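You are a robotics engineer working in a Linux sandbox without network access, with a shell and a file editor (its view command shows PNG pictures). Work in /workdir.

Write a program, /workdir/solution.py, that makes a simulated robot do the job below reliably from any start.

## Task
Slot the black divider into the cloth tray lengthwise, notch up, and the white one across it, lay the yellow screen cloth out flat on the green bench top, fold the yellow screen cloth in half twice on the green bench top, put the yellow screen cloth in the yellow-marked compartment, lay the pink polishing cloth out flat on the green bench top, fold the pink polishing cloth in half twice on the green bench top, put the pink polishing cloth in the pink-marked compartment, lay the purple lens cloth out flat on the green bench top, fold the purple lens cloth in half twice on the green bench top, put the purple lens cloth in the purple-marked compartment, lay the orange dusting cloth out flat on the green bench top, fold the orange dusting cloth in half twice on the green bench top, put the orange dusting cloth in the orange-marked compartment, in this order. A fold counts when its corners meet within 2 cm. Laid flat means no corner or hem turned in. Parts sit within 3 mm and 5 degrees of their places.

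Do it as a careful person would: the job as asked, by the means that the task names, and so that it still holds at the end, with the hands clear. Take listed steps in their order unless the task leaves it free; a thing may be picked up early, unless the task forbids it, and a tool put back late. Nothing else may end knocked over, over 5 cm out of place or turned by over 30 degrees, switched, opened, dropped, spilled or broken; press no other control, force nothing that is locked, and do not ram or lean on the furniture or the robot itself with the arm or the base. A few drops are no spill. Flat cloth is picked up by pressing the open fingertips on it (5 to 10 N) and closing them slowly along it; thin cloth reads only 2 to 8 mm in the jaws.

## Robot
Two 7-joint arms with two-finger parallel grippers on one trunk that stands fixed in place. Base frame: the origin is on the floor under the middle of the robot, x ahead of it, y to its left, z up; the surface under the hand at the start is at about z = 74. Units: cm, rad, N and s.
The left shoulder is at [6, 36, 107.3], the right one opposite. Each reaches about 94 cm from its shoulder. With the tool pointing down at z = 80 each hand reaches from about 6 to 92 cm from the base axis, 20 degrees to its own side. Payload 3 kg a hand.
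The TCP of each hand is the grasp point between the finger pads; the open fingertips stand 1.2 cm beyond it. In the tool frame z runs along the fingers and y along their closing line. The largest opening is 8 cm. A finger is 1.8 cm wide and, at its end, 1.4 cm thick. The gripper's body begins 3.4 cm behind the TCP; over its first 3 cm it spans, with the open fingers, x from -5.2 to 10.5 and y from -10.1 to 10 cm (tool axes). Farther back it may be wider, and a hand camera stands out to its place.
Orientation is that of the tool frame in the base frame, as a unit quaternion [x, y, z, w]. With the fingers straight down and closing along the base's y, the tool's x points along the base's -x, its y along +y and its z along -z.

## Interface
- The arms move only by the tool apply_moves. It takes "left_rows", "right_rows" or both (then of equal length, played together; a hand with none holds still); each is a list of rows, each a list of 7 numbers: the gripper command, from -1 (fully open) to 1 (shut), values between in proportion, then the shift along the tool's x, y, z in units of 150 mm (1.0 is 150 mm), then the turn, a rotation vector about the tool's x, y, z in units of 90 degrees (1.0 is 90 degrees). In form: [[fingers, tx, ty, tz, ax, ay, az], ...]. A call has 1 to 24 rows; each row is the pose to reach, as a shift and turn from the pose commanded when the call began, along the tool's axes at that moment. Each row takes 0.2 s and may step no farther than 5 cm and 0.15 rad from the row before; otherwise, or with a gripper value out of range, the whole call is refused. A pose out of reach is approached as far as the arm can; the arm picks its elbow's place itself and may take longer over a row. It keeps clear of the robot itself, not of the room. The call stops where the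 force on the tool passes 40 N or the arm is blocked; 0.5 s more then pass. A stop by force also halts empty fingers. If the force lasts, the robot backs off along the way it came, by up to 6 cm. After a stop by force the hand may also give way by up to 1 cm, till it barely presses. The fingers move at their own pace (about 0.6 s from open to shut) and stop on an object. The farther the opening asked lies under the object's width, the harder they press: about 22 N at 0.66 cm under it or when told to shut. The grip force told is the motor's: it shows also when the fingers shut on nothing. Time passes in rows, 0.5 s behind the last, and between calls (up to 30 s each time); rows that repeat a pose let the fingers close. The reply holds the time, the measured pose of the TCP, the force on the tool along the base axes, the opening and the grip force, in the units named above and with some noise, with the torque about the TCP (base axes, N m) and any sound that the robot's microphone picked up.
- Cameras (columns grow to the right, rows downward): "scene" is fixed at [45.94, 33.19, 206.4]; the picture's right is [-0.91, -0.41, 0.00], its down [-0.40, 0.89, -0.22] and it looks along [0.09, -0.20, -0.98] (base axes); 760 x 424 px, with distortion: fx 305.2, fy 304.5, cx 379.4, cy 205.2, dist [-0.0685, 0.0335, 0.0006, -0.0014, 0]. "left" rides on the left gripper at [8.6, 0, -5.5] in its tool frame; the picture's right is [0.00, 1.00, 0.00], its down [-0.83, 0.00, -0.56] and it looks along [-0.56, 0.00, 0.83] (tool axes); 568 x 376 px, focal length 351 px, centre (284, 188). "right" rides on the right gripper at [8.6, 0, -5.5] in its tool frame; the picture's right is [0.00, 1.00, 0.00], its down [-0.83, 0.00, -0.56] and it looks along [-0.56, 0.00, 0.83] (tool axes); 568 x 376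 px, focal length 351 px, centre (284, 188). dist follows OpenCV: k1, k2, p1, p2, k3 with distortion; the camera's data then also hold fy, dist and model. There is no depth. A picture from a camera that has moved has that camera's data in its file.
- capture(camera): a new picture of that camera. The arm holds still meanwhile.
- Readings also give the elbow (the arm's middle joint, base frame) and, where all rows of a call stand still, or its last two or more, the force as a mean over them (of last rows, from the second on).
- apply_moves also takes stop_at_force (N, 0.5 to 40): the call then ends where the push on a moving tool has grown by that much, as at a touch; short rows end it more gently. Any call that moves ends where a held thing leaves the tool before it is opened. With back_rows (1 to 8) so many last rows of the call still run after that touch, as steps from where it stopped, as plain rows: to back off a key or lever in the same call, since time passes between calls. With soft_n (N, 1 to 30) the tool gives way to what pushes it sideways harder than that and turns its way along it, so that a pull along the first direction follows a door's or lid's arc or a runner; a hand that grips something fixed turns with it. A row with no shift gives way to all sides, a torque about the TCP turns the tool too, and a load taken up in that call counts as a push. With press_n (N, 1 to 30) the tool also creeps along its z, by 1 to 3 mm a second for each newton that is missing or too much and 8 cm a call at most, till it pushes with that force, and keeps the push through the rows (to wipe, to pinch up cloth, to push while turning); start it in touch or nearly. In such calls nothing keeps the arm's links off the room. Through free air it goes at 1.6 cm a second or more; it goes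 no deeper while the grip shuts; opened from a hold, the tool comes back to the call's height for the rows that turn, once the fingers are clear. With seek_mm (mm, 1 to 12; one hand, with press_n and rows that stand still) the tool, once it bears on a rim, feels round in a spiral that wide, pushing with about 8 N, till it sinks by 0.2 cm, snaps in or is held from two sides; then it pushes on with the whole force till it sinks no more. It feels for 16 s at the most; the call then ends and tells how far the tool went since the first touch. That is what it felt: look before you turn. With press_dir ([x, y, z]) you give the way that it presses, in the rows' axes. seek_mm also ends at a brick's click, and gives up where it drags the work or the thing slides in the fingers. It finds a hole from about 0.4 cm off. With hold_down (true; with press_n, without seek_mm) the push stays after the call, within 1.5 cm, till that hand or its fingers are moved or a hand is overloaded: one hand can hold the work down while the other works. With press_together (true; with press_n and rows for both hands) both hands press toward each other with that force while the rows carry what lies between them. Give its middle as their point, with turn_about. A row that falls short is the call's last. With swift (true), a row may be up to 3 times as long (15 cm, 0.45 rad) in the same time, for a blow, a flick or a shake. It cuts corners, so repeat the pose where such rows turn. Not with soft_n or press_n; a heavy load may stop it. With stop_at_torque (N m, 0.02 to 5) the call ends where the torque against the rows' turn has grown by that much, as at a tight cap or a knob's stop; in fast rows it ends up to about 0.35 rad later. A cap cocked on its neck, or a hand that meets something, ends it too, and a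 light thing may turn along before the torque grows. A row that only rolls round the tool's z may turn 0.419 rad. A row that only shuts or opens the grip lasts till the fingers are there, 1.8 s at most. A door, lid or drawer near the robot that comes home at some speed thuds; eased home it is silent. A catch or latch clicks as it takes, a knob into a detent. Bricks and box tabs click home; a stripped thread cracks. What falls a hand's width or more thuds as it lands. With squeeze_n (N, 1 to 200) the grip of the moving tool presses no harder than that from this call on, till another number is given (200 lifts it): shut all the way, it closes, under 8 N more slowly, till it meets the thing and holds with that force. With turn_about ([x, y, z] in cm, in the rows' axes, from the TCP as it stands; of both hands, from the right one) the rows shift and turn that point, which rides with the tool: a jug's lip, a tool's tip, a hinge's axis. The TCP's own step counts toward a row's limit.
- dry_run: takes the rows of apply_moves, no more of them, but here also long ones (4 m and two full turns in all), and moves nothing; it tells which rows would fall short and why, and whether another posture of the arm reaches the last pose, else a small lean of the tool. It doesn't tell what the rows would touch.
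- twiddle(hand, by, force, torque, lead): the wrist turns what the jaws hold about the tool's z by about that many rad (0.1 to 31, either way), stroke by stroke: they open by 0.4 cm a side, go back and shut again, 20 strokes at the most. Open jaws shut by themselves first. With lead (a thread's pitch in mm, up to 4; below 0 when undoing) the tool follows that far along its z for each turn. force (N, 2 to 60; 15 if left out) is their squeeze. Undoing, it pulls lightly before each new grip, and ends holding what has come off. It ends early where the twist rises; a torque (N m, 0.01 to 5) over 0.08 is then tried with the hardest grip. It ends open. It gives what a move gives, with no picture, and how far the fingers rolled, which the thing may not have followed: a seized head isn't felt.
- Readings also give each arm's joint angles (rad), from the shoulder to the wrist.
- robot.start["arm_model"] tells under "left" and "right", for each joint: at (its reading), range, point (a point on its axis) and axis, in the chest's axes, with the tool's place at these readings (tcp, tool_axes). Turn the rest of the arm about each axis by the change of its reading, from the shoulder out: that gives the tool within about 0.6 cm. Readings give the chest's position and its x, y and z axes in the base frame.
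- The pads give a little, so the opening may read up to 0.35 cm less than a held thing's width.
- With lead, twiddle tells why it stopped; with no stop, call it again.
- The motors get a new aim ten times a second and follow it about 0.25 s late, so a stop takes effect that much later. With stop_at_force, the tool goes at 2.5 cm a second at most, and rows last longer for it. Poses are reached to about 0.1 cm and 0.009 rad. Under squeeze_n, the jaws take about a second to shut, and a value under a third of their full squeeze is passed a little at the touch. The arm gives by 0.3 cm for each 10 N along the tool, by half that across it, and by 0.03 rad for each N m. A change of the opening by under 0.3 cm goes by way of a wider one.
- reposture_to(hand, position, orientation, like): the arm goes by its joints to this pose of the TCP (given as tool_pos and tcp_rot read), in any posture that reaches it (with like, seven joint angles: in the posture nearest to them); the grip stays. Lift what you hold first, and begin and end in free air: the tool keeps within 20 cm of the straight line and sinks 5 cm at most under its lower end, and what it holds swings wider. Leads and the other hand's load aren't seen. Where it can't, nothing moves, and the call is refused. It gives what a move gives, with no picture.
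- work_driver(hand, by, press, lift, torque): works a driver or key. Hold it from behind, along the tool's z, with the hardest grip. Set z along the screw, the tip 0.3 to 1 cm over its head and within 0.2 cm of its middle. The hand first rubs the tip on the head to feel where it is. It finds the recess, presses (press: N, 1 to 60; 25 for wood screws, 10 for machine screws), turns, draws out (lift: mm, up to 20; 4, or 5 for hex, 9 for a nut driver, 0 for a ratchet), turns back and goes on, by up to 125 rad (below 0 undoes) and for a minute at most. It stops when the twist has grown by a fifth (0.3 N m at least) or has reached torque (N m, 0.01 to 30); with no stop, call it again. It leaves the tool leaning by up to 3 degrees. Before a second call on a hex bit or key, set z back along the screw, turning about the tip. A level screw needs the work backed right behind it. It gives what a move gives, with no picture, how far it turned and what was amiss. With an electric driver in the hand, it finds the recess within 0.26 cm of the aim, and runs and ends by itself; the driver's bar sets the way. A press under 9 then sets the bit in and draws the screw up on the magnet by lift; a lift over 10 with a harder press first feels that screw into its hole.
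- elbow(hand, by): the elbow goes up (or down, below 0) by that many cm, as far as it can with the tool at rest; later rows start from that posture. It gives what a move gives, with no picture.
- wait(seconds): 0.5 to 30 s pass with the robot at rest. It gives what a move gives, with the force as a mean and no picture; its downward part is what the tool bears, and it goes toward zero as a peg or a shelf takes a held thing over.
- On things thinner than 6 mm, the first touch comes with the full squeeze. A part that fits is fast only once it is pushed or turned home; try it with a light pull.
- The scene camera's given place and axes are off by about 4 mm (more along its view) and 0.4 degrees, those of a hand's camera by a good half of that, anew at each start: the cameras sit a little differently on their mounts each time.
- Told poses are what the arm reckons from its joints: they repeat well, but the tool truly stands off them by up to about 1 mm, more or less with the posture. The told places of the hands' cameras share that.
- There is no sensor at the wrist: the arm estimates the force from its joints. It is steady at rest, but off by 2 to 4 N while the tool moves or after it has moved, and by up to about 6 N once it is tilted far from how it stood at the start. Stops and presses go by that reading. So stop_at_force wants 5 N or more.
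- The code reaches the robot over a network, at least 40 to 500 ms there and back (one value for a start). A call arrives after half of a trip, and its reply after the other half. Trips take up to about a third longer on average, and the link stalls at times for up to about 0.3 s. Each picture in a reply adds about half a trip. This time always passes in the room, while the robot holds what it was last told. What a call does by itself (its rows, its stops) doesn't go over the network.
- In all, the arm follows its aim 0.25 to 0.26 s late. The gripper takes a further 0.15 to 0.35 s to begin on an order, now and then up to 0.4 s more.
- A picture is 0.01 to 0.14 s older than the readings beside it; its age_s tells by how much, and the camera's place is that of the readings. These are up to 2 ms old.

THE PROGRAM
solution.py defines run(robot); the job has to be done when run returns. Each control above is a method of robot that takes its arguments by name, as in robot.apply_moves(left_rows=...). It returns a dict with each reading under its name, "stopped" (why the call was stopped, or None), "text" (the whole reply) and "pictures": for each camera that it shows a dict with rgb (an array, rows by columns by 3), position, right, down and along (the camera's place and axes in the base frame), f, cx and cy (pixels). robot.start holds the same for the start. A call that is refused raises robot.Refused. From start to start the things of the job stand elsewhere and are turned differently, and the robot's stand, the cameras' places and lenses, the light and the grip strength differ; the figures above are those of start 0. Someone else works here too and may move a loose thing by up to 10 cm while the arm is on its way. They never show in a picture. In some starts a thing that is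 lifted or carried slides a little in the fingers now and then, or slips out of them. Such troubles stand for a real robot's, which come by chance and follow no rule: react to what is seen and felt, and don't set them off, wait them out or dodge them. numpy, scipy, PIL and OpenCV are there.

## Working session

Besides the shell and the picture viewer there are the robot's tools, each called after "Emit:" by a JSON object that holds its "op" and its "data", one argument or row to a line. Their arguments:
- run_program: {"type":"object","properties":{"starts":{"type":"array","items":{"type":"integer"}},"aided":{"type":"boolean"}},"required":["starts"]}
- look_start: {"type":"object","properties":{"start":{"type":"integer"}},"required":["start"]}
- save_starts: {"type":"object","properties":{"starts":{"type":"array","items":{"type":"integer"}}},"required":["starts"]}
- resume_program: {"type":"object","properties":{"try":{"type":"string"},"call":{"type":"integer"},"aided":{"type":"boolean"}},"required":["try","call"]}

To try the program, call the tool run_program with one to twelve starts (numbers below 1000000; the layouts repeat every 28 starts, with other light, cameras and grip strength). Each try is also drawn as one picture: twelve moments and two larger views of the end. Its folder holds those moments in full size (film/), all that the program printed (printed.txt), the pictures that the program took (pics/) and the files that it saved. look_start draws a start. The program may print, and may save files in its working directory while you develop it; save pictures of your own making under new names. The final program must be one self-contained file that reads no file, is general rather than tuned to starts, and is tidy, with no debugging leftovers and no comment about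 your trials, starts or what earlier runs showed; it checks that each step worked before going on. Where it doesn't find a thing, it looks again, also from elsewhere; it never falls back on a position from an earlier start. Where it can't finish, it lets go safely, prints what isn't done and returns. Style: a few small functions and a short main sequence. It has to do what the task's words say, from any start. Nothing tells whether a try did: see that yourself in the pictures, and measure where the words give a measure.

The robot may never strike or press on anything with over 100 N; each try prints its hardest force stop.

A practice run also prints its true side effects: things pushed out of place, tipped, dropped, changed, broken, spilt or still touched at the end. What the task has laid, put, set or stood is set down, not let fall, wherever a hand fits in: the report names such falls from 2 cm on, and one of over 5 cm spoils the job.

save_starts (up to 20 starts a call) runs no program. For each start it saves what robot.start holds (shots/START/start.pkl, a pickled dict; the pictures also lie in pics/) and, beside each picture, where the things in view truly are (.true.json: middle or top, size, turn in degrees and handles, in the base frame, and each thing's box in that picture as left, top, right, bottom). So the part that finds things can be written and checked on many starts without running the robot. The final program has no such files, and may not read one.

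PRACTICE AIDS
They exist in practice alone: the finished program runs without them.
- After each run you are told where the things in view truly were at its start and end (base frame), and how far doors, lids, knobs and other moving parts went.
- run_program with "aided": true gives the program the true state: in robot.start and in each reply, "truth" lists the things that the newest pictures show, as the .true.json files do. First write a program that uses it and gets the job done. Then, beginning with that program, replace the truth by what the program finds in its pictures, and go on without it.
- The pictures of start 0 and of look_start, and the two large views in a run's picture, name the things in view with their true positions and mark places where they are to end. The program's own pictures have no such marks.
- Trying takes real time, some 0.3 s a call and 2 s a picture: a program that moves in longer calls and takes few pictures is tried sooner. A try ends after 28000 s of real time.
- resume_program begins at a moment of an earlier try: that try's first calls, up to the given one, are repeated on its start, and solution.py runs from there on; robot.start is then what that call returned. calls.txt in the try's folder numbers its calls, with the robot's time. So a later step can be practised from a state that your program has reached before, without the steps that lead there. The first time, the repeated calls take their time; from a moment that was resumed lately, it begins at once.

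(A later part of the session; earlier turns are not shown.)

```bash
cd /workdir && ls && ls runs && wc -l src/* dev/* && for s in 32 38 49 50; do echo "=== $s"; ls runs/013_start$s; cat runs/013_start$s/log.txt | head -60; cat runs/013_start$s/printed.txt | head; done
```

```text
__pycache__
dev
pics
runs
shots
solution.py
src
start0
view
003_start0
004_start0
005_start0
006_start0
006_start1
006_start3
006_start6
007_start0
007_start12
007_start17
008_start0
008_start1
008_start12
008_start17
009_start0
009_start1
009_start12
009_start17
010_start0
010_start12
010_start17
011_start0
011_start1
011_start12
011_start17
011_start3
011_start6
012_start1
012_start17
012_start3
013_start32
013_start35
013_start38
013_start49
013_start50
  158 src/1_core.py
  147 src/2_vision.py
  151 src/3_tray.py
  380 src/4_cloth.py
   48 src/9_dbg.py
   62 dev/base0.py
    2 dev/build.sh
   31 dev/cam.py
   86 dev/cl0.py
   66 dev/cl1.py
   84 dev/cl2.py
   14 dev/e1.py
   27 dev/e2.py
   28 dev/e3.py
   25 dev/e4.py
   18 dev/e5.py
   31 dev/kin.py
   29 dev/m1.py
   26 dev/mock.py
    9 dev/mont.py
   10 dev/showhang.py
   13 dev/showrec.py
   52 dev/vis0.py
 1497 total
=== 32
calls.txt
film
film.png
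log.txt
pics
printed.txt
solution.py
trace.txt
   marks {'yellow': array([ 36.46, -23.11]), 'pink': array([ 53.88, -23.1 ]), 'purple': array([ 36.47, -39.54]), 'orange': array([ 53.92, -39.54])}
calib right 12 [ 0.23 -0.25  0.01  0.06 -0.24  0.01] rms 0.07 tray [ 44.96 -30.93]
calib left 12 [-0.17 -0.27  0.05  0.   -0.1   0.1 ] rms 0.14 tray [ 45.15 -30.8 ]
   pinch 5.1s [(0.75, 75.92)]
   grips 0.7 [1.2 0.3 0.7]
   bars black [(array([69.11,  4.8 ]), 98.77676296234131, 20.50754094973718)]
   bars black [(array([68.94,  5.73]), 98.67398452758789, 19.597625366538814)]
   bars black [(array([68.87,  5.79]), 98.9143009185791, 19.637372560468666)]
   bars black [(array([68.8 ,  5.82]), 99.00334453582764, 19.617790202318155)]
   bars black [(array([69.3 ,  4.22]), 99.56148719787598, 21.218220586406996)]
   bars black [(array([68.9 ,  5.95]), 98.75672721862793, 20.21172724790354)]
   bars black [(array([68.93,  5.8 ]), 98.21829414367676, 19.646890201735)]
   bars black [(array([68.85,  5.77]), 99.13791179656982, 19.701789285899594)]
   bars black [(array([68.96,  5.5 ]), 98.77821826934814, 20.207010774427488)]
   bars black [(array([68.99,  5.85]), 98.84043025970459, 19.586607627184954)]
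   bars black [(array([68.82,  5.85]), 98.84796714782715, 19.581602522724758)]
   bars black [(array([68.85,  5.85]), 99.28401374816895, 19.637212281145754)]
   bars black [(array([68.91,  5.57]), 98.86846256256104, 19.140842783470045)]
   bars black [(array([68.86,  5.76]), 99.04627418518066, 19.642820584139923)]
   bars black [(array([68.85,  5.79]), 98.95046901702881, 19.626954360628385)]
   bars black [(array([68.79,  6.2 ]), 98.91885280609131, 18.92548328106925)]
Traceback (most recent call last):
  File "solution.py", line 895, in run
    if not fit_divider(rig, shade, marks):
           ~~~~~~~~~~~^^^^^^^^^^^^^^^^^^^
  File "solution.py", line 445, in fit_divider
    middle, angle = find_divider(rig, "right", shade, (68, -6))
                    ~~~~~~~~~~~~^^^^^^^^^^^^^^^^^^^^^^^^^^^^^^^
  File "solution.py", line 397, in find_divider
    raise Mishap(f"the {shade} divider was not found")
<run_path>.Mishap: the black divider was not found

=== 38
calls.txt
film
film.png
log.txt
pics
printed.txt
solution.py
trace.txt
   marks {'yellow': array([ 36.28, -17.74]), 'pink': array([ 53.43, -17.76]), 'purple': array([ 36.28, -33.92]), 'orange': array([ 53.44, -33.92])}
calib right 12 [-0.16 -0.17 -0.14  0.18  0.07 -0.  ] rms 0.12 tray [ 44.88 -26.02]
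calib left 12 [ 0.13 -0.08  0.06  0.01 -0.04 -0.02] rms 0.07 tray [ 44.9  -25.99]
   pinch stop stopped in row 7 (left hand): the force on the tool passed its limit at 40 N (th
   pinch 8.6s [(1.09, 75.2)]
   grips 1.05 [1.7 0.4 1.2]
   bars black [(array([61.58, 13.84]), 116.47290802001953, 28.978809695765108)]
   bars black [(array([60.47, 15.79]), 117.07959175109863, 29.676963952949734)]
   notch 40.23 0.4 0.32
   bars black [(array([61.02, 17.26]), 116.2984561920166, 31.80065426564105)]
   bars black [(array([60.48, 16.25]), 116.7026195526123, 30.536830208444755)]
   notch 26.48 0.36 0.3
divider black left [60.35 16.52] 116.7 [-0.18 -0.53]
  took 0.0
Traceback (most recent call last):
  File "solution.py", line 895, in run
    if not fit_divider(rig, shade, marks):
           ~~~~~~~~~~~^^^^^^^^^^^^^^^^^^^
  File "solution.py", line 450, in fit_divider
    take_divider(rig, hand, middle, angle)
    ~~~~~~~~~~~~^^^^^^^^^^^^^^^^^^^^^^^^^^
  File "solution.py", line 415, in take_divider
    raise Mishap("the divider was missed")
<run_path>.Mishap: the divider was missed

=== 49
calls.txt
film
film.png
log.txt
pics
printed.txt
solution.py
trace.txt
   !! 2.5 {'right': 0.07356639295460969, 'left': 0.24535688292770258} stopped in row 8 (left hand): the arm was blocked; the commanded pose is now the measured one
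Traceback (most recent call last):
  File "solution.py", line 888, in run
    marks = find_marks(rig, "right")
  File "solution.py", line 352, in find_marks
    seen = see_marks(look_at(rig, hand, places.pop(0), (0, 20, -20)[attempt % 3] - 20 * (hand == "left")))
                     ~~~~~~~^^^^^^^^^^^^^^^^^^^^^^^^^^^^^^^^^^^^^^^^^^^^^^^^^^^^^^^^^^^^^^^^^^^^^^^^^^^^^
  File "solution.py", line 333, in look_at
    rig.move({hand: [view], OTHER[hand]: [resting(OTHER[hand])]})
    ~~~~~~~~^^^^^^^^^^^^^^^^^^^^^^^^^^^^^^^^^^^^^^^^^^^^^^^^^^^^^
  File "solution.py", line 126, in move
    return any(self.play({hand: track[first:first + 24] for hand, track in tracks.items()}, options)
  File "solution.py", line 126, in <genexpr>
    return any(self.play({hand: track[first:first + 24] for hand, track in tracks.items()}, options)
               ~~~~~~~~~^^^^^^^^^^^^^^^^^^^^^^^^^^^^^^^^^^^^^^^^^^^^^^^^^^^^^^^^^^^^^^^^^^^^^^^^^^^^
  File "solution.py", line 137, in play
    raise Mishap(stopped)
<run_path>.Mishap: stopped in row 8 (left hand): the arm was blocked; the commanded pose is now the measured one

=== 50
calls.txt
film
film.png
log.txt
pics
printed.txt
rec.pkl
solution.py
trace.txt
views.pkl
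   marks {'yellow': array([ 36.26, -22.22]), 'pink': array([ 53.62, -22.23]), 'purple': array([ 36.26, -38.56]), 'orange': array([ 53.59, -38.58])}
calib right 12 [-0.25  0.1  -0.03 -0.04  0.24 -0.  ] rms 0.05 tray [ 45.04 -30.81]
calib left 12 [ 0.09 -0.12  0.05 -0.11 -0.02  0.03] rms 0.07 tray [ 45.15 -30.8 ]
   pinch 10.2s [(0.62, 75.69)]
   grips 0.48 [ 1.9  1.3 -0.3]
   bars black [(array([68.94, -6.83]), 79.74246215820312, 33.053160570914784)]
   bars black [(array([68.99, -6.72]), 79.7831802368164, 33.34270407889855)]
   notch 79.65 0.52 0.02
divider black right [69.  -6.7] 79.78 [-0.08 -0.12]
  took 0.36
    lifted 60.2 [ 68.2  -10.67  84.99] F [-0.5 -0.4 -0.7] ([69.0, -6.8, 84.6], -100.0, 0) [45.0, -31.0]
   marks {'purple': array([ 36.35, -38.99]), 'orange': array([ 53.71, -39.02])}
  tray [ 45.04 -30.83] -0.08
    over 65.8 [ 40.7  -30.83  82.71] F [-1.   0.2  0. ] ([44.7, -30.8, 82.0], -180.0, 3) [45.0, -31.0]
    dipped 67.5 [ 40.71 -30.83  80.04] F [ 0.  -0.2  0.3] ([44.7, -30.8, 79.4], 180.0, 3) [45.0, -31.0]
    level 69.2 [ 41.11 -30.91  79.06] F [-0.2 -2.5 -1.5] ([45.1, -30.9, 78.6], -180.0, 0) [45.0, -31.0]
    down 72.0 [ 40.93 -30.9   76.56] F [ 0.3 -1.7 -0.1] ([45.0, -30.9, 76.1], -180.0, 0) [45.0, -30.9]
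    pressed True -0.03 77.3 [ 40.95 -30.83  78.97] F [-1.1  0.7  0. ] ([45.0, -30.9, 76.1], -180.0, 0) [45.0, -30.9]
   bars white [(array([74.31, -7.73]), 79.61412048339844, 32.010367909449535)]
   bars white [(array([74.23, -7.66]), 79.7289810180664, 31.944449783024254)]
   notch 123.27 0.4 0.0
divider white right [74.23 -7.66] 79.73 [-0.04  0.03]
  took 0.36
    lifted 92.2 [ 73.43 -11.6   84.97] F [ 0.2  0.8 -1.4] ([74.2, -7.8, 84.6], -100.0, 0) [45.0, -30.9]
   marks {'purple': array([ 36.38, -38.94]), 'orange': array([ 53.74, -38.96])}
  tray [ 45.07 -30.77] -0.06
    over 98.6 [ 45.15 -35.06  82.71] F [-1.3  0.  -0.6] ([45.2, -31.2, 82.1], -90.0, 3) [45.0, -30.9]
    dipped 100.3 [ 45.   -35.09  79.98] F [-0.2  0.9 -1.2] ([45.1, -31.2, 79.3], -90.0, 3) [45.0, -30.9]
    level 102.0 [ 45.03 -34.75  79.15] F [-2.8 -1.1 -0.2] ([45.1, -30.9, 78.7], -90.0, 0) [45.1, -30.9]
    down 104.8 [ 45.03 -34.84  76.53] F [-0.5 -0.4  0. ] ([45.1, -30.9, 76.1], -90.0, 0) [45.1, -30.9]
    pressed True -0.03 110.0 [ 45.01 -34.9   78.97] F [-0.7 -1.6 -0.5] ([45.1, -30.9, 76.1], -90.0, 0) [45.1, -30.9]
   pinch 7.3s [(0.48, 75.57)]
   grips 0.46 [ 4.3 -3.7  0.3]
  hang left t 147.7 low -25.7 margin 0.31
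   aim turn 62 corner [ 1.7 -0.  -0.5] drops [ 0.6  9.6 20.4 26. ]
   grips 0.19 [ 1.8 -0.  -0.7]
   grips 0.19 [ 1.8  0.  -0.9]
  hang right t 176.5 low -30.2 margin 0.36
   aim turn -57 corner [ 5.7 -0.7  2. ] drops [-0.8 17.5 19.8 31.1]
   grips 0.19 [5.8 0.2 1.9]
   grips 0.19 [5.7 0.  1.9] 0.19 [ 1.6 -0.1 -0.9]
   corners hanging [[39.6, -10.0, 100.1], [34.3, 4.0, 81.1], [26.9, 21.3, 96.8], [34.8, 8.6, 86.9]]
 survey yellow lay t 203.9 area 360 (0.59, 76.8) [ 8.3 17.5 22.5 24.7 25.1 33.5]
   corners survey [[63.4, -0.2, 74.2], [39.6, 6.5, 74.1], [48.6, 29.9, 74.1], [45.0, 12.8, 74.1]]
  hem flaw 2.7 [48.73 30.04] [39.85  6.69]
   pinch 8.5s [(0.0, 75.49), (0.0, 75.45)]
   corners pinched [[62.2, -1.1, 75.0], [41.0, 7.0, 74.1], [48.7, 29.6, 74.0], [45.0, 12.8, 74.1]]
   grips 0.0 [ 1.6 -1.6  3.6] 0.0 [1.  1.1 2.7]
  MISHAP the cloth is not in the fingers
 survey yellow lay t 220.5 area 365 (0.61, 76.6) [ 7.3 17.5 22.1 23.4 24.1 34. ]
   corners survey [[62.2, -1.1, 75.0], [40.3, 7.2, 75.0], [48.3, 29.9, 74.1], [45.0, 12.7, 74.1]]
  hem flaw 4.6 [48.47 30.04] [40.43  6.27]
   pinch stop stopped in row 10 (left hand): the held thing left the tool; the commanded pose 
   pinch 5.4s [(0.0, 75.5), (0.26, 75.44)]
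   corners pinched [[58.0, -3.0, 74.1], [41.4, 8.1, 75.5], [48.6, 29.7, 74.1], [45.0, 12.7, 74.2]]
   grips 0.0 [ 1.3 -1.7  3.9] 0.26 [-0.5 -0.  -0.1]
  MISHAP the cloth is not in the fingers
 survey yellow lay t 234.6 area 382 (0.63, 76.8) [ 7.2 17.  20.5 22.4 22.7 34.1]
   corners survey [[58.0, -3.0, 74.1], [38.9, 9.1, 75.5], [47.9, 29.6, 74.1], [45.0, 12.8, 74.3]]
  hem flaw 1.8 [48.06 29.7 ] [38.59  7.62]
```

```bash
cd /workdir && cat src/1_core.py src/2_vision.py
```

```text
"""Slot two dividers into a tray, then lay out, fold and stow four cloths.

Lengths are in cm and angles in degrees, in the robot's base frame.
"""
import cv2
import numpy as np
from scipy.ndimage import distance_transform_edt, map_coordinates
from scipy.optimize import least_squares
from scipy.spatial.transform import Rotation

SIDE = {"left": 1, "right": -1}
OTHER = {"left": "right", "right": "left"}
SHOULDER = {"left": np.array([6.0, 36.0]), "right": np.array([6.0, -36.0])}
CAMERA_PLACE = np.array([8.6, 0.0, -5.5])
CAMERA_AXIS = np.array([-0.56, 0.0, 0.83])
BENCH_Z = 74.0
TOUCH_Z = BENCH_Z + 1.2
TRAY_FLOOR_Z = BENCH_Z + 0.4
TRAY_RIM_Z = BENCH_Z + 4.0
COLOURS = ("yellow", "pink", "purple", "orange")


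class Mishap(Exception):
    """A step did not go as planned."""


# ---------------------------------------------------------------- geometry

def norm(v):
    return np.linalg.norm(v, axis=-1)


def unit(v):
    return v / np.maximum(norm(v), 1e-9)[..., None]


def heading(v):
    return np.degrees(np.arctan2(v[1], v[0]))


def towards(angle):
    return np.array([np.cos(np.radians(angle)), np.sin(np.radians(angle))])


def wrap(angle, span=360):
    return (angle + span / 2) % span - span / 2


def turned(points, angle):
    """Points (2D or 3D) turned about the vertical."""
    size = np.shape(points)[-1]
    return points @ Rotation.from_euler("z", -angle, degrees=True).as_matrix()[:size, :size]


# ------------------------------------------------------------------ motion

def tool_axes(yaw, pitch=0.0, roll=0.0):
    """Fingers down, camera facing along yaw; pitch swings the fingers forward."""
    return Rotation.from_euler("ZYX", [yaw, -pitch, roll], degrees=True).as_matrix() * [-1, 1, -1]


def pose(xy=(None, None), z=None, yaw=None, pitch=None, roll=None, gap=None):
    """A waypoint of a hand; whatever is left out stays as it is."""
    return np.array([xy[0], xy[1], z, yaw, pitch, roll, gap], float)


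def view_pose(target, distance, yaw, pitch):
    """The waypoint at which a hand's camera looks at a 3D point."""
    place = target - tool_axes(yaw, pitch) @ (CAMERA_PLACE + distance * CAMERA_AXIS)
    return pose(place, place[2], yaw, pitch, 0)


def easy_yaw(hand, xy, yaw, span=360):
    """The yaw, give or take whole spans, nearest the middle of the wrist's range."""
    middle = heading(xy[:2] - SHOULDER[hand]) - 45 * SIDE[hand]
    return middle + wrap(yaw - middle, span)


class Rig:
    """The robot, moved by waypoints in the base frame."""

    def __init__(self, robot):
        self.robot = robot
        self.state = robot.start
        self.aim = {hand: self.measured(hand) for hand in SIDE}
        self.mount = {hand: np.zeros(6) for hand in SIDE}

    def place(self, hand):
        return np.array(self.state[hand + "_tool_pos"], float)

    def axes(self, hand):
        return Rotation.from_quat(self.state[hand + "_tcp_rot"]).as_matrix()

    def width(self, hand):
        return self.state[hand + "_width"]

    def holds(self, hand):
        return self.aim[hand][6] == 0 and self.width(hand) > 0.07

    def measured(self, hand):
        place = self.place(hand)
        yaw, dip, roll = Rotation.from_matrix(self.axes(hand) * [-1, 1, -1]).as_euler("ZYX", degrees=True)
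        return pose(place, place[2], easy_yaw(hand, place, yaw), -dip, roll, self.width(hand))

    def look(self, hand):
        picture = remounted(self.robot.capture(camera=hand)["pictures"][hand], self.mount[hand])
        return picture

    def move(self, ways, pace=4.7, hold=0, smooth=False, **options):
        """Take each hand through its waypoints, in step with the other.

        Returns whether a touch ended the move. Any other stop is a Mishap.
        """
        legs = max(len(way) for way in ways.values())
        paths = {}
        for hand, way in ways.items():
            path = [np.append(self.measured(hand)[:6], self.aim[hand][6])]
            goal = self.aim[hand]
            for waypoint in way + [pose()] * (legs - len(way)):
                goal = np.where(np.isnan(waypoint), goal, waypoint)
                path.append(goal)
            paths[hand] = np.array(path)
        moments = np.append(row_moments(np.array(list(paths.values())), pace, smooth), [legs] * hold)
        tracks = {hand: np.array([np.interp(moments, range(legs + 1), column) for column in path.T]).T
                  for hand, path in paths.items()}
        return any(self.play({hand: track[first:first + 24] for hand, track in tracks.items()}, options)
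                   for first in range(0, len(moments), 24))

    def play(self, tracks, options):
        rows = {hand + "_rows": [self.row(hand, point) for point in track] for hand, track in tracks.items()}
        self.state = self.robot.apply_moves(**rows, **options)
        stopped = self.state["stopped"]
        trace(self, tracks, options)  #dbg
        for hand, track in tracks.items():
            self.aim[hand] = np.append(self.measured(hand)[:6], track[-1, 6]) if stopped else track[-1]
        if stopped and not {"stop_at_force", "press_n"} & set(options):
            raise Mishap(stopped)
        return bool(stopped)

    def row(self, hand, point):
        axes = self.axes(hand)
        shift = (point[:3] - self.place(hand)) @ axes / 15
        turn = Rotation.from_matrix(axes.T @ tool_axes(*point[3:6])).as_rotvec(degrees=True) / 90
        return [float(value) for value in (np.clip(1 - point[6] / 4, -1, 1), *shift, *turn)]


def row_moments(paths, pace, smooth):
    """Where along the paths' legs the rows fall, so that no row steps too far."""
    step = np.abs(np.diff(paths, axis=1))
    turn = np.hypot(step[..., 3] + step[..., 5], step[..., 4])
    rows = np.maximum(np.maximum(norm(step[..., :3]) / pace, turn / 8).max(axis=0), 1)
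    marks = np.append(0, np.cumsum(rows if smooth else np.ceil(rows)))
    share = np.linspace(0, 1, int(np.ceil(marks[-1] * (1.5 if smooth else 1))) + 1)[1:]
    if smooth:
        share = share ** 2 * (3 - 2 * share)
    return np.interp(share * marks[-1], marks, range(len(marks)))


# ------------------------------------------------------------------ vision

# Lowest hue, highest hue and lowest saturation.
TINTS = {"yellow": (42, 68, 0.45), "pink": (305, 358, 0.22), "purple": (238, 290, 0.25),
         "orange": (5, 28.5, 0.42), "green": (130, 190, 0.3), "brown": (28.5, 48, 0.27)}


def remounted(picture, error):
    """The picture with its camera shifted and turned by an error given in the camera's axes."""
    axes = np.array([picture["right"], picture["down"], picture["along"]], float)
    right, down, along = Rotation.from_rotvec(error[3:], degrees=True).as_matrix() @ axes
    return dict(picture, position=picture["position"] + error[:3] @ axes, right=right, down=down, along=along)


def project(picture, points):
    """Pixels at which 3D points show."""
    seen = (points - picture["position"]) @ np.array([picture["right"], picture["down"], picture["along"]]).T
    return picture["f"] * seen[:, :2] / np.maximum(seen[:, 2:], 1e-3) + [picture["cx"] - 0.5, picture["cy"] - 0.5]


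def rays(picture, pixels):
    slope = (np.reshape(pixels, (-1, 2)) - [picture["cx"] - 0.5, picture["cy"] - 0.5]) / picture["f"]
    return slope @ np.array([picture["right"], picture["down"]]) + picture["along"]


def on_level(picture, pixels, z):
    """Where pixels lie on the level plane at height z."""
    ray, eye = rays(picture, pixels), picture["position"]
    return np.float32(eye[:2] + ray[:, :2] * (z - eye[2]) / np.minimum(ray[:, 2:], -1e-3))


def hsv(picture):
    return cv2.split(cv2.cvtColor(cv2.GaussianBlur(np.float32(picture["rgb"]) / 255, (0, 0), 0.8), cv2.COLOR_RGB2HSV))


def tint_mask(picture, colour, against_grey=False):
    low, high, pale = TINTS[colour]
    if against_grey:
        cast = np.median(picture["rgb"], axis=(0, 1))
        picture = dict(picture, rgb=picture["rgb"] / cast * cast.mean())
        low, high, pale = low - 6, high + 8, 0.2
    hue, saturation, value = hsv(picture)
    return np.uint8((hue > low) & (hue < high) & (saturation > pale) & (saturation * value > 0.03))


def square(size):
    return np.ones((size, size), np.uint8)


def contours(mask, mode=cv2.RETR_EXTERNAL):
    return [c for c in cv2.findContours(mask, mode, cv2.CHAIN_APPROX_NONE)[0] if len(c) > 40]


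def middle_of(outline):
    moments = cv2.moments(np.float32(outline))
    return np.array([moments["m10"], moments["m01"]]) / moments["m00"]


def see_marks(picture):
    """Middles of the tray's coloured frames that show whole, by colour."""
    marks = {}
    for colour in COLOURS:
        for contour in contours(tint_mask(picture, colour), cv2.RETR_LIST):
            outline = on_level(picture, contour, TRAY_FLOOR_Z)
            area, box = cv2.contourArea(outline), np.prod(cv2.minAreaRect(outline)[1])
            if cv2.contourArea(contour, oriented=True) > 0 and 85 < area < 135 and area > 0.93 * box:
                marks[colour] = middle_of(outline)
    return marks


def see_bars(picture, shade, top_z):
    """Black or white bars standing over the bench, each as (middle, direction, length) of its top edge."""
    _, saturation, value = hsv(picture)
    green = tint_mask(picture, "green")
    if not green.any():
        return []
    ground = green | tint_mask(picture, "brown")
    bright = value > 0.7 * np.median(value[green > 0])
    bars = []
    for contour in contours(cv2.morphologyEx(np.uint8((saturation < 0.27) & (bright == (shade == "white"))),
                                             cv2.MORPH_OPEN, square(3))):
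        blob = cv2.drawContours(np.zeros_like(green), [contour], 0, 1, -1)
        around = cv2.dilate(blob, square(11)) > cv2.dilate(blob, square(7))
        outline = on_level(picture, contour, top_z)
        _, size, angle = cv2.minAreaRect(outline)
        if max(size) < 12 or min(size) > 7 or ground[around].mean() < 0.55:
            continue
        angle += 90 * (size[0] < size[1])
        along, across = turned(outline - picture["position"][:2], -angle).T
        far = np.percentile(across, 90 if across.mean() > 0 else 10)
        middle = [(along.min() + along.max()) / 2, far - 0.15 * np.sign(far)]
        bars.append((picture["position"][:2] + turned(middle, angle), angle, np.ptp(along)))
    return bars


def see_cloth(picture, colour):
    """Outline of a cloth lying on the bench, or None."""
    core = cv2.morphologyEx(tint_mask(picture, colour), cv2.MORPH_OPEN, square(3))
    solid = cv2.erode(core, square(21))
    outlines = [on_level(picture, contour, BENCH_Z + 0.15) for contour in contours(core)
                if (cv2.drawContours(np.zeros_like(core), [contour], 0, 1, -1) & solid).any()]
    outlines = [outline for outline in outlines if 25 < cv2.contourArea(outline) < 900]
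    return max(outlines, key=cv2.contourArea, default=None)


def see_notch(picture, middle, angle, z):
    """Where a bar's face is cut through at height z, or None."""
    along = np.arange(-4, 4, 0.04)
    points = np.array([[*(middle + step * towards(angle)), z + rise] for rise in (-0.3, 0, 0.3) for step in along])
    pixels = np.float32(project(picture, points)).reshape(3, -1, 2)
    face = cv2.remap(np.float32(picture["rgb"]), pixels, None, cv2.INTER_LINEAR).mean(axis=0)
    contrast = norm(face - np.median(face, axis=0))
    cut = along[contrast > contrast.max() / 2]
    log("   notch", contrast.max(), np.ptp(cut), cut.mean())  #dbg
    if contrast.max() > 20 and 0.25 < np.ptp(cut) < 1.3:
        return middle + cut.mean() * towards(angle)
    return None


def see_corners(outline):
    """Sharp outward corners of an outline, each as (tip, one edge's direction, the other's)."""
    ring = outline if cv2.contourArea(outline, oriented=True) > 0 else outline[::-1]
    ring = np.vstack([ring, ring[:1]])
    run = np.append(0, np.cumsum(norm(np.diff(ring, axis=0))))
    ring = np.column_stack([np.interp(np.arange(0, run[-1], 0.1), run, column) for column in ring.T])
    ahead = unit(np.roll(ring, -35, axis=0) - np.roll(ring, -6, axis=0))
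    behind = unit(np.roll(ring, 35, axis=0) - np.roll(ring, 6, axis=0))
    chord = unit(np.roll(ring, -20, axis=0) - np.roll(ring, 20, axis=0))
    bulge = np.sum((ring - np.roll(ring, 20, axis=0)) * turned(chord, -90), axis=1)
    peaks = (bulge > 0.8) & (bulge == np.max([np.roll(bulge, shift) for shift in range(-15, 16)], axis=0))
    return list(zip(ring[peaks], ahead[peaks], behind[peaks]))


def see_rectangle(outline):
    """Corners of the four-sided fit to an outline: near left, near right, far right, far left."""
    middle, _, angle = cv2.minAreaRect(outline)
    angle = wrap(angle, 90)
    lines = []
    for quarter in range(4):
        out, along = turned(outline - middle, -angle - 90 - 90 * quarter).T
        side = (out > 0.5 * out.max()) & (np.abs(along) < 0.8 * along.max())
        slope, offset = np.polyfit(along[side], out[side], 1)
        lines.append([*turned([1, -slope], angle + 90 + 90 * quarter), -offset])
    meets = np.cross(lines, np.roll(lines, -1, axis=0))
    return middle + meets[:, :2] / meets[:, 2:]
```

```bash
cd /workdir && cat src/3_tray.py src/9_dbg.py dev/m1.py dev/build.sh
```

```text
# ------------------------------------------------------- tray and dividers

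# Length, direction in the tray and height of the notch's middle over the lower edge.
DIVIDERS = {"black": (34.2, 0, 2.7), "white": (32.2, 90, 0.7)}
DIVIDER_HEIGHT = 3.4
STAND_Z = BENCH_Z + 0.8
GRIP_HEIGHT = 2.2
GRIP_OFFSET = 4.0


def resting(hand):
    return pose((44, 38) if hand == "left" else (44, -60), 106, -60 * SIDE[hand], 0, 0, 8)


def bearing(hand, xy):
    return heading(xy - SHOULDER[hand])


def reach(hand, xy):
    return norm(xy - SHOULDER[hand])


def look_at(rig, hand, xy, turn=0, distance=50):
    """Picture of a place on the bench, from as nearly above as the arm reaches."""
    xy = np.array(xy, float)
    pitch = np.interp(reach(hand, xy), [45, 85], [-25, 8])
    view = view_pose(np.append(xy, BENCH_Z), distance, bearing(hand, xy) + turn, pitch)
    rig.move({hand: [view], OTHER[hand]: [resting(OTHER[hand])]})
    return rig.look(hand)


def tray_pose(marks):
    """Middle of the tray and the direction of its long side."""
    corners = np.array(list(marks.values()))
    spokes = sorted(corners - corners.mean(axis=0), key=heading)
    sides = spokes[0] + spokes[1], spokes[1] + spokes[2]
    long_side, short_side = sorted(sides, key=norm, reverse=True)
    angle = heading(long_side)
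    return corners.mean(axis=0), angle + wrap(heading(short_side) - angle, 90) / 2


def find_marks(rig, hand, known=None):
    """All four marks of the tray. Once their pattern is known, seeing two of them is enough."""
    guess = tray_pose(known)[0] if known else (45, -30)
    places = [guess, (45, -42), (45, -18), (58, -30)]
    for attempt in range(8):
        seen = see_marks(look_at(rig, hand, places.pop(0), (0, 20, -20)[attempt % 3] - 20 * (hand == "left")))
        log("   marks", seen)  #dbg
        if len(seen) == len(COLOURS):
            return seen
        if known and len(seen) > 1:
            before, now = (np.array([marks[colour] for colour in seen]) for marks in (known, seen))
            angle = heading(now[-1] - now[0]) - heading(before[-1] - before[0])
            return {colour: now.mean(axis=0) + turned(xy - before.mean(axis=0), angle) for colour, xy in known.items()}
        places.insert(0 if seen else len(places), np.mean(list(seen.values()), axis=0) if seen else guess)
    raise Mishap("the tray was not found")


def calibrate(rig, hand, tray):
    """Find how the hand's camera really sits, from the tray's marks seen from several sides."""
    pictures = [look_at(rig, hand, tray, turn, distance) for turn, distance in ((50, 52), (0, 42), (-50, 52))]
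    sights = [(picture, COLOURS.index(colour), project(picture, np.array([[*xy, TRAY_FLOOR_Z]])))
              for picture in pictures for colour, xy in see_marks(picture).items()]

    def misfit(unknown):
        marks = np.column_stack([tray + unknown[6:].reshape(4, 2), [TRAY_FLOOR_Z] * 4])
        misses = [project(remounted(picture, unknown[:6]), marks[[mark]]) - pixel for picture, mark, pixel in sights]
        return np.append(misses, 1.5 * unknown[:6])

    rig.mount[hand] = rig.mount[hand] + least_squares(misfit, np.zeros(14)).x[:6]
    fit = least_squares(misfit, np.zeros(14)); log("calib", hand, len(sights), fit.x[:6], "rms", fit.fun[:-6].std().round(2), "tray", tray + fit.x[6:].reshape(4, 2).mean(0))  #dbg


def find_divider(rig, hand, shade, guess):
    """Middle and direction of a divider in its stand, with its notch the right way up."""
    length, _, notch_height = DIVIDERS[shade]
    for place in (guess, (68, -20), (68, 5), (55, -5)):
        picture = look_at(rig, hand, place, -bearing(hand, np.array(place)) / 2)
        for closer in range(4):
            bars = [bar for bar in see_bars(picture, shade, STAND_Z + DIVIDER_HEIGHT) if bar[2] < length + 2]
            log("   bars", shade, bars)  #dbg
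            if not bars:
                break
            middle, angle, seen = max(bars, key=lambda bar: bar[2])
            if closer and seen > length - 5 and norm(middle - place) < 3:
                notch = see_notch(picture, middle, angle, STAND_Z + notch_height)
                if notch is not None:
                    return notch, angle
            place = middle
            rig.move({hand: [view_pose(np.append(place, STAND_Z + 3), 33 + closer, wrap(angle + 90, 180), 2 * closer)]})
            picture = rig.look(hand)
    raise Mishap(f"the {shade} divider was not found")


def divider_grip(hand, middle, angle):
    """Where and at what yaw a hand holds a divider, clear of the notch."""
    facing = bearing(hand, middle) - 20 * SIDE[hand]
    yaw = facing + wrap(angle - facing, 180)
    return middle - GRIP_OFFSET * towards(yaw), yaw


def take_divider(rig, hand, middle, angle):
    xy, yaw = divider_grip(hand, middle, angle)
    rig.move({hand: [pose(xy - 3 * unit(xy - SHOULDER[hand]), BENCH_Z + 14, yaw, 0, 0, 3), pose(xy, STAND_Z + 5.5)]})
    if not rig.move({hand: [pose(z=STAND_Z + GRIP_HEIGHT)]}, stop_at_force=8):
        rig.move({hand: [pose(gap=1), pose(gap=0)]}, hold=1)
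    rig.move({hand: [pose(z=STAND_Z + GRIP_HEIGHT + 2), pose(z=TRAY_RIM_Z + 7)]}, pace=2)
    log("  took", rig.width(hand))  #dbg
    if not rig.holds(hand):
        raise Mishap("the divider was missed")


def insert_divider(rig, hand, middle, angle):
    """Dip the far end into its slot, slide it up to the wall, then lower the near end."""
    xy, yaw = divider_grip(hand, middle, angle)
    ahead, rim = towards(yaw), TRAY_RIM_Z + GRIP_HEIGHT
    rig.move({hand: [pose(xy, rim + 7, yaw, 0), pose(xy - 0.35 * ahead, rim + 2.5, pitch=-3.5)]}, pace=3.5)
    thing(rig, hand, "over")  #dbg
    if not rig.move({hand: [pose(z=rim - 0.2)]}, stop_at_force=8):
        thing(rig, hand, "dipped")  #dbg
        rig.move({hand: [pose(xy + 0.2 * ahead), pose(), pose(z=rim - 0.7, pitch=-1), pose(z=rim - 1.1, pitch=0), pose(xy)]})
        thing(rig, hand, "level")  #dbg
        rig.move({hand: [pose(z=TRAY_FLOOR_Z + GRIP_HEIGHT - 0.1)]}, pace=0.3, stop_at_force=8)
    thing(rig, hand, "down")  #dbg
    return rig.place(hand)[2] < TRAY_FLOOR_Z + GRIP_HEIGHT + 0.8


def press_home(rig, hand):
    """Let go of a divider, press on its top edge and tell whether it stands on the tray's floor."""
    top = TRAY_FLOOR_Z + DIVIDER_HEIGHT + TOUCH_Z - BENCH_Z
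    rig.move({hand: [pose(gap=2), pose(), pose(z=top + 1.2), pose(), pose(gap=0)]}, pace=2)
    touched = rig.move({hand: [pose(z=top - 0.6)]}, pace=0.2, stop_at_force=7)
    height = rig.place(hand)[2] - top
    thing(rig, hand, f"pressed {touched} {height:.2f}")  #dbg
    rig.move({hand: [pose(z=top + 8), pose(gap=8)]})
    return touched and abs(height) < 0.2


def fit_divider(rig, shade, marks):
    middle, angle = find_divider(rig, "right", shade, (68, -6))
    hand = min(SIDE, key=lambda hand: max(reach(hand, middle), reach(hand, tray_pose(marks)[0])))
    if hand == "left":
        middle, angle = find_divider(rig, hand, shade, middle)
    divider_error(rig, hand, shade, middle, angle)  #dbg
    take_divider(rig, hand, middle, angle)
    thing(rig, hand, "lifted")  #dbg
    tray, tray_angle = tray_pose(find_marks(rig, hand, marks))
    log("  tray", tray, tray_angle)  #dbg
    return insert_divider(rig, hand, tray, tray_angle + DIVIDERS[shade][1]) and press_home(rig, hand)


import pickle, traceback
np.set_printoptions(precision=2, suppress=True, linewidth=220, legacy='1.25')
NOW = dict(col='orange', shade='black', tag='', tune={}); REC = []; VIEWS = []
def log(*a):
    with open('log.txt', 'a') as f: print(*[round(float(x), 2) if isinstance(x, (float, np.floating)) else x for x in a], file=f)
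def TUNE(k, v): return NOW['tune'].get(k, v)
def truth(rig, key, field='centre'):
    for t in rig.state.get('truth', []):
        if t['name'].startswith(key) and field in t: return t
def tc(rig): return truth(rig, NOW['col'], 'own_corners')
def trace(rig, tracks, options):
    s = rig.state
    miss = {h: float(norm(rig.place(h) - t[-1, :3])) for h, t in tracks.items()}
    with open('trace.txt', 'a') as f:
        print(s['t'], *[f"{h[0]} {rig.measured(h)} F{np.array(s[h+'_force'])} q{np.array(s[h+'_joint angles'])}" for h in tracks], options, s['stopped'] or '', file=f)
    if not options and (s['stopped'] or max(miss.values()) > 0.6): log('   !!', s['t'], miss, (s['stopped'] or '')[:100])
    for l in s['text'].split('\n'):
        if 'sound' in l.lower() or 'heard' in l.lower(): log('   SOUND', s['t'], l[:100])
def thing(rig, hand, tag):
    t = truth(rig, NOW['shade']); y = truth(rig, 'cloth tray')
    log('   ', tag, rig.state['t'], rig.place(hand), 'F', np.array(rig.state[hand + '_force']), t and (t['centre'], t.get('yaw'), t.get('tilt')), y and y['centre'][:2])
def divider_error(rig, hand, shade, middle, angle):
    NOW['shade'] = shade; t = truth(rig, shade)
    log('divider', shade, hand, middle, angle, t and turned(middle - t['centre'][:2], -t['yaw']))
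def grips(rig, hands):
    t = tc(rig); out = []
    for h in hands:
        d = (np.array(t['own_corners']) - rig.place(h)) @ rig.axes(h) if t else np.zeros((1, 3))
        out += [rig.width(h), d[np.argmin(norm(d))].round(1)]
    log('   grips', *out)
def corners(rig, tag):
    t = tc(rig)
    if t: log('   corners', tag, t['own_corners'])
def aim_error(rig, hand, p, turn):
    t = tc(rig)
    if t:
        c = np.array(t['own_corners']); log('   aim turn', round(turn), 'corner', ((c - p) @ rig.axes(hand))[np.argmin(norm(c - p))].round(1), 'drops', np.sort(HANG_Z - c[:, 2]))
def small(p): return dict(p, rgb=cv2.imencode('.png', p['rgb'])[1])
def keep_view(rig, holder, picture, turn):
    t = tc(rig)
    with open('views.pkl', 'ab') as f: pickle.dump(dict(pic=small(picture), turn=turn, holder=holder, col=NOW['col'], t=rig.state['t'], corners=t and t['own_corners']), f)
def spread_of(t):
    c = np.array(t['own_corners']); return np.sort(norm(c[:, None] - c)[np.triu_indices(4, 1)]).round(1)
def keep_survey(rig, picture, outline, work):
    t = tc(rig)
    with open('rec.pkl', 'ab') as f: pickle.dump(dict(pic=small(picture), truth=t, col=NOW['col'], tag=NOW['tag'], W=work, t=rig.state['t']), f)
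    log(' survey', NOW['col'], NOW['tag'], 't', rig.state['t'], 'area', outline is not None and round(cv2.contourArea(outline)), t and (t['lies_open'], t['top_z']), t and spread_of(t))
    corners(rig, 'survey')
def run(robot):
    rig = Rig(robot)
    try:
        marks = find_marks(rig, "right")
        tray = tray_pose(marks)[0]
        work = np.array([48.0, tray[1] + 44])
        for hand in ("right", "left"):
            calibrate(rig, hand, tray)
        put_aside(rig, "orange", work, work + [32, 21])
        for shade in DIVIDERS:
            if not fit_divider(rig, shade, marks):
                log("DIVIDER FAILED"); return
        for colour in COLOURS[:NCOL]:
            NOW['col'] = colour
            for attempt in range(2):
                try:
                    NOW['tag'] = 'lay'; outline = lay_flat(rig, colour, work)
                    fold_first(rig, outline); NOW['tag'] = 'f1'; outline = survey(rig, colour, work); misshape(outline, 24, 12)
                    fold_second(rig, outline); NOW['tag'] = 'f2'; outline = survey(rig, colour, work); misshape(outline, 12, 12)
                    stow(rig, outline, marks[colour])
                    NOW['tag'] = 'in'; p = look_at(rig, "right", marks[colour], distance=35); keep_survey(rig, p, see_cloth(p, colour), marks[colour])
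                    break
                except Mishap as m:
                    log("MISHAP", m); set_down(rig, work)
            else:
                return
    except Exception:
        log(traceback.format_exc())
NCOL = 1
#!/bin/bash
cd /workdir; cat src/[1-8]*.py src/9_dbg.py $1 > solution.py; python3 -m py_compile solution.py && wc -l solution.py
```

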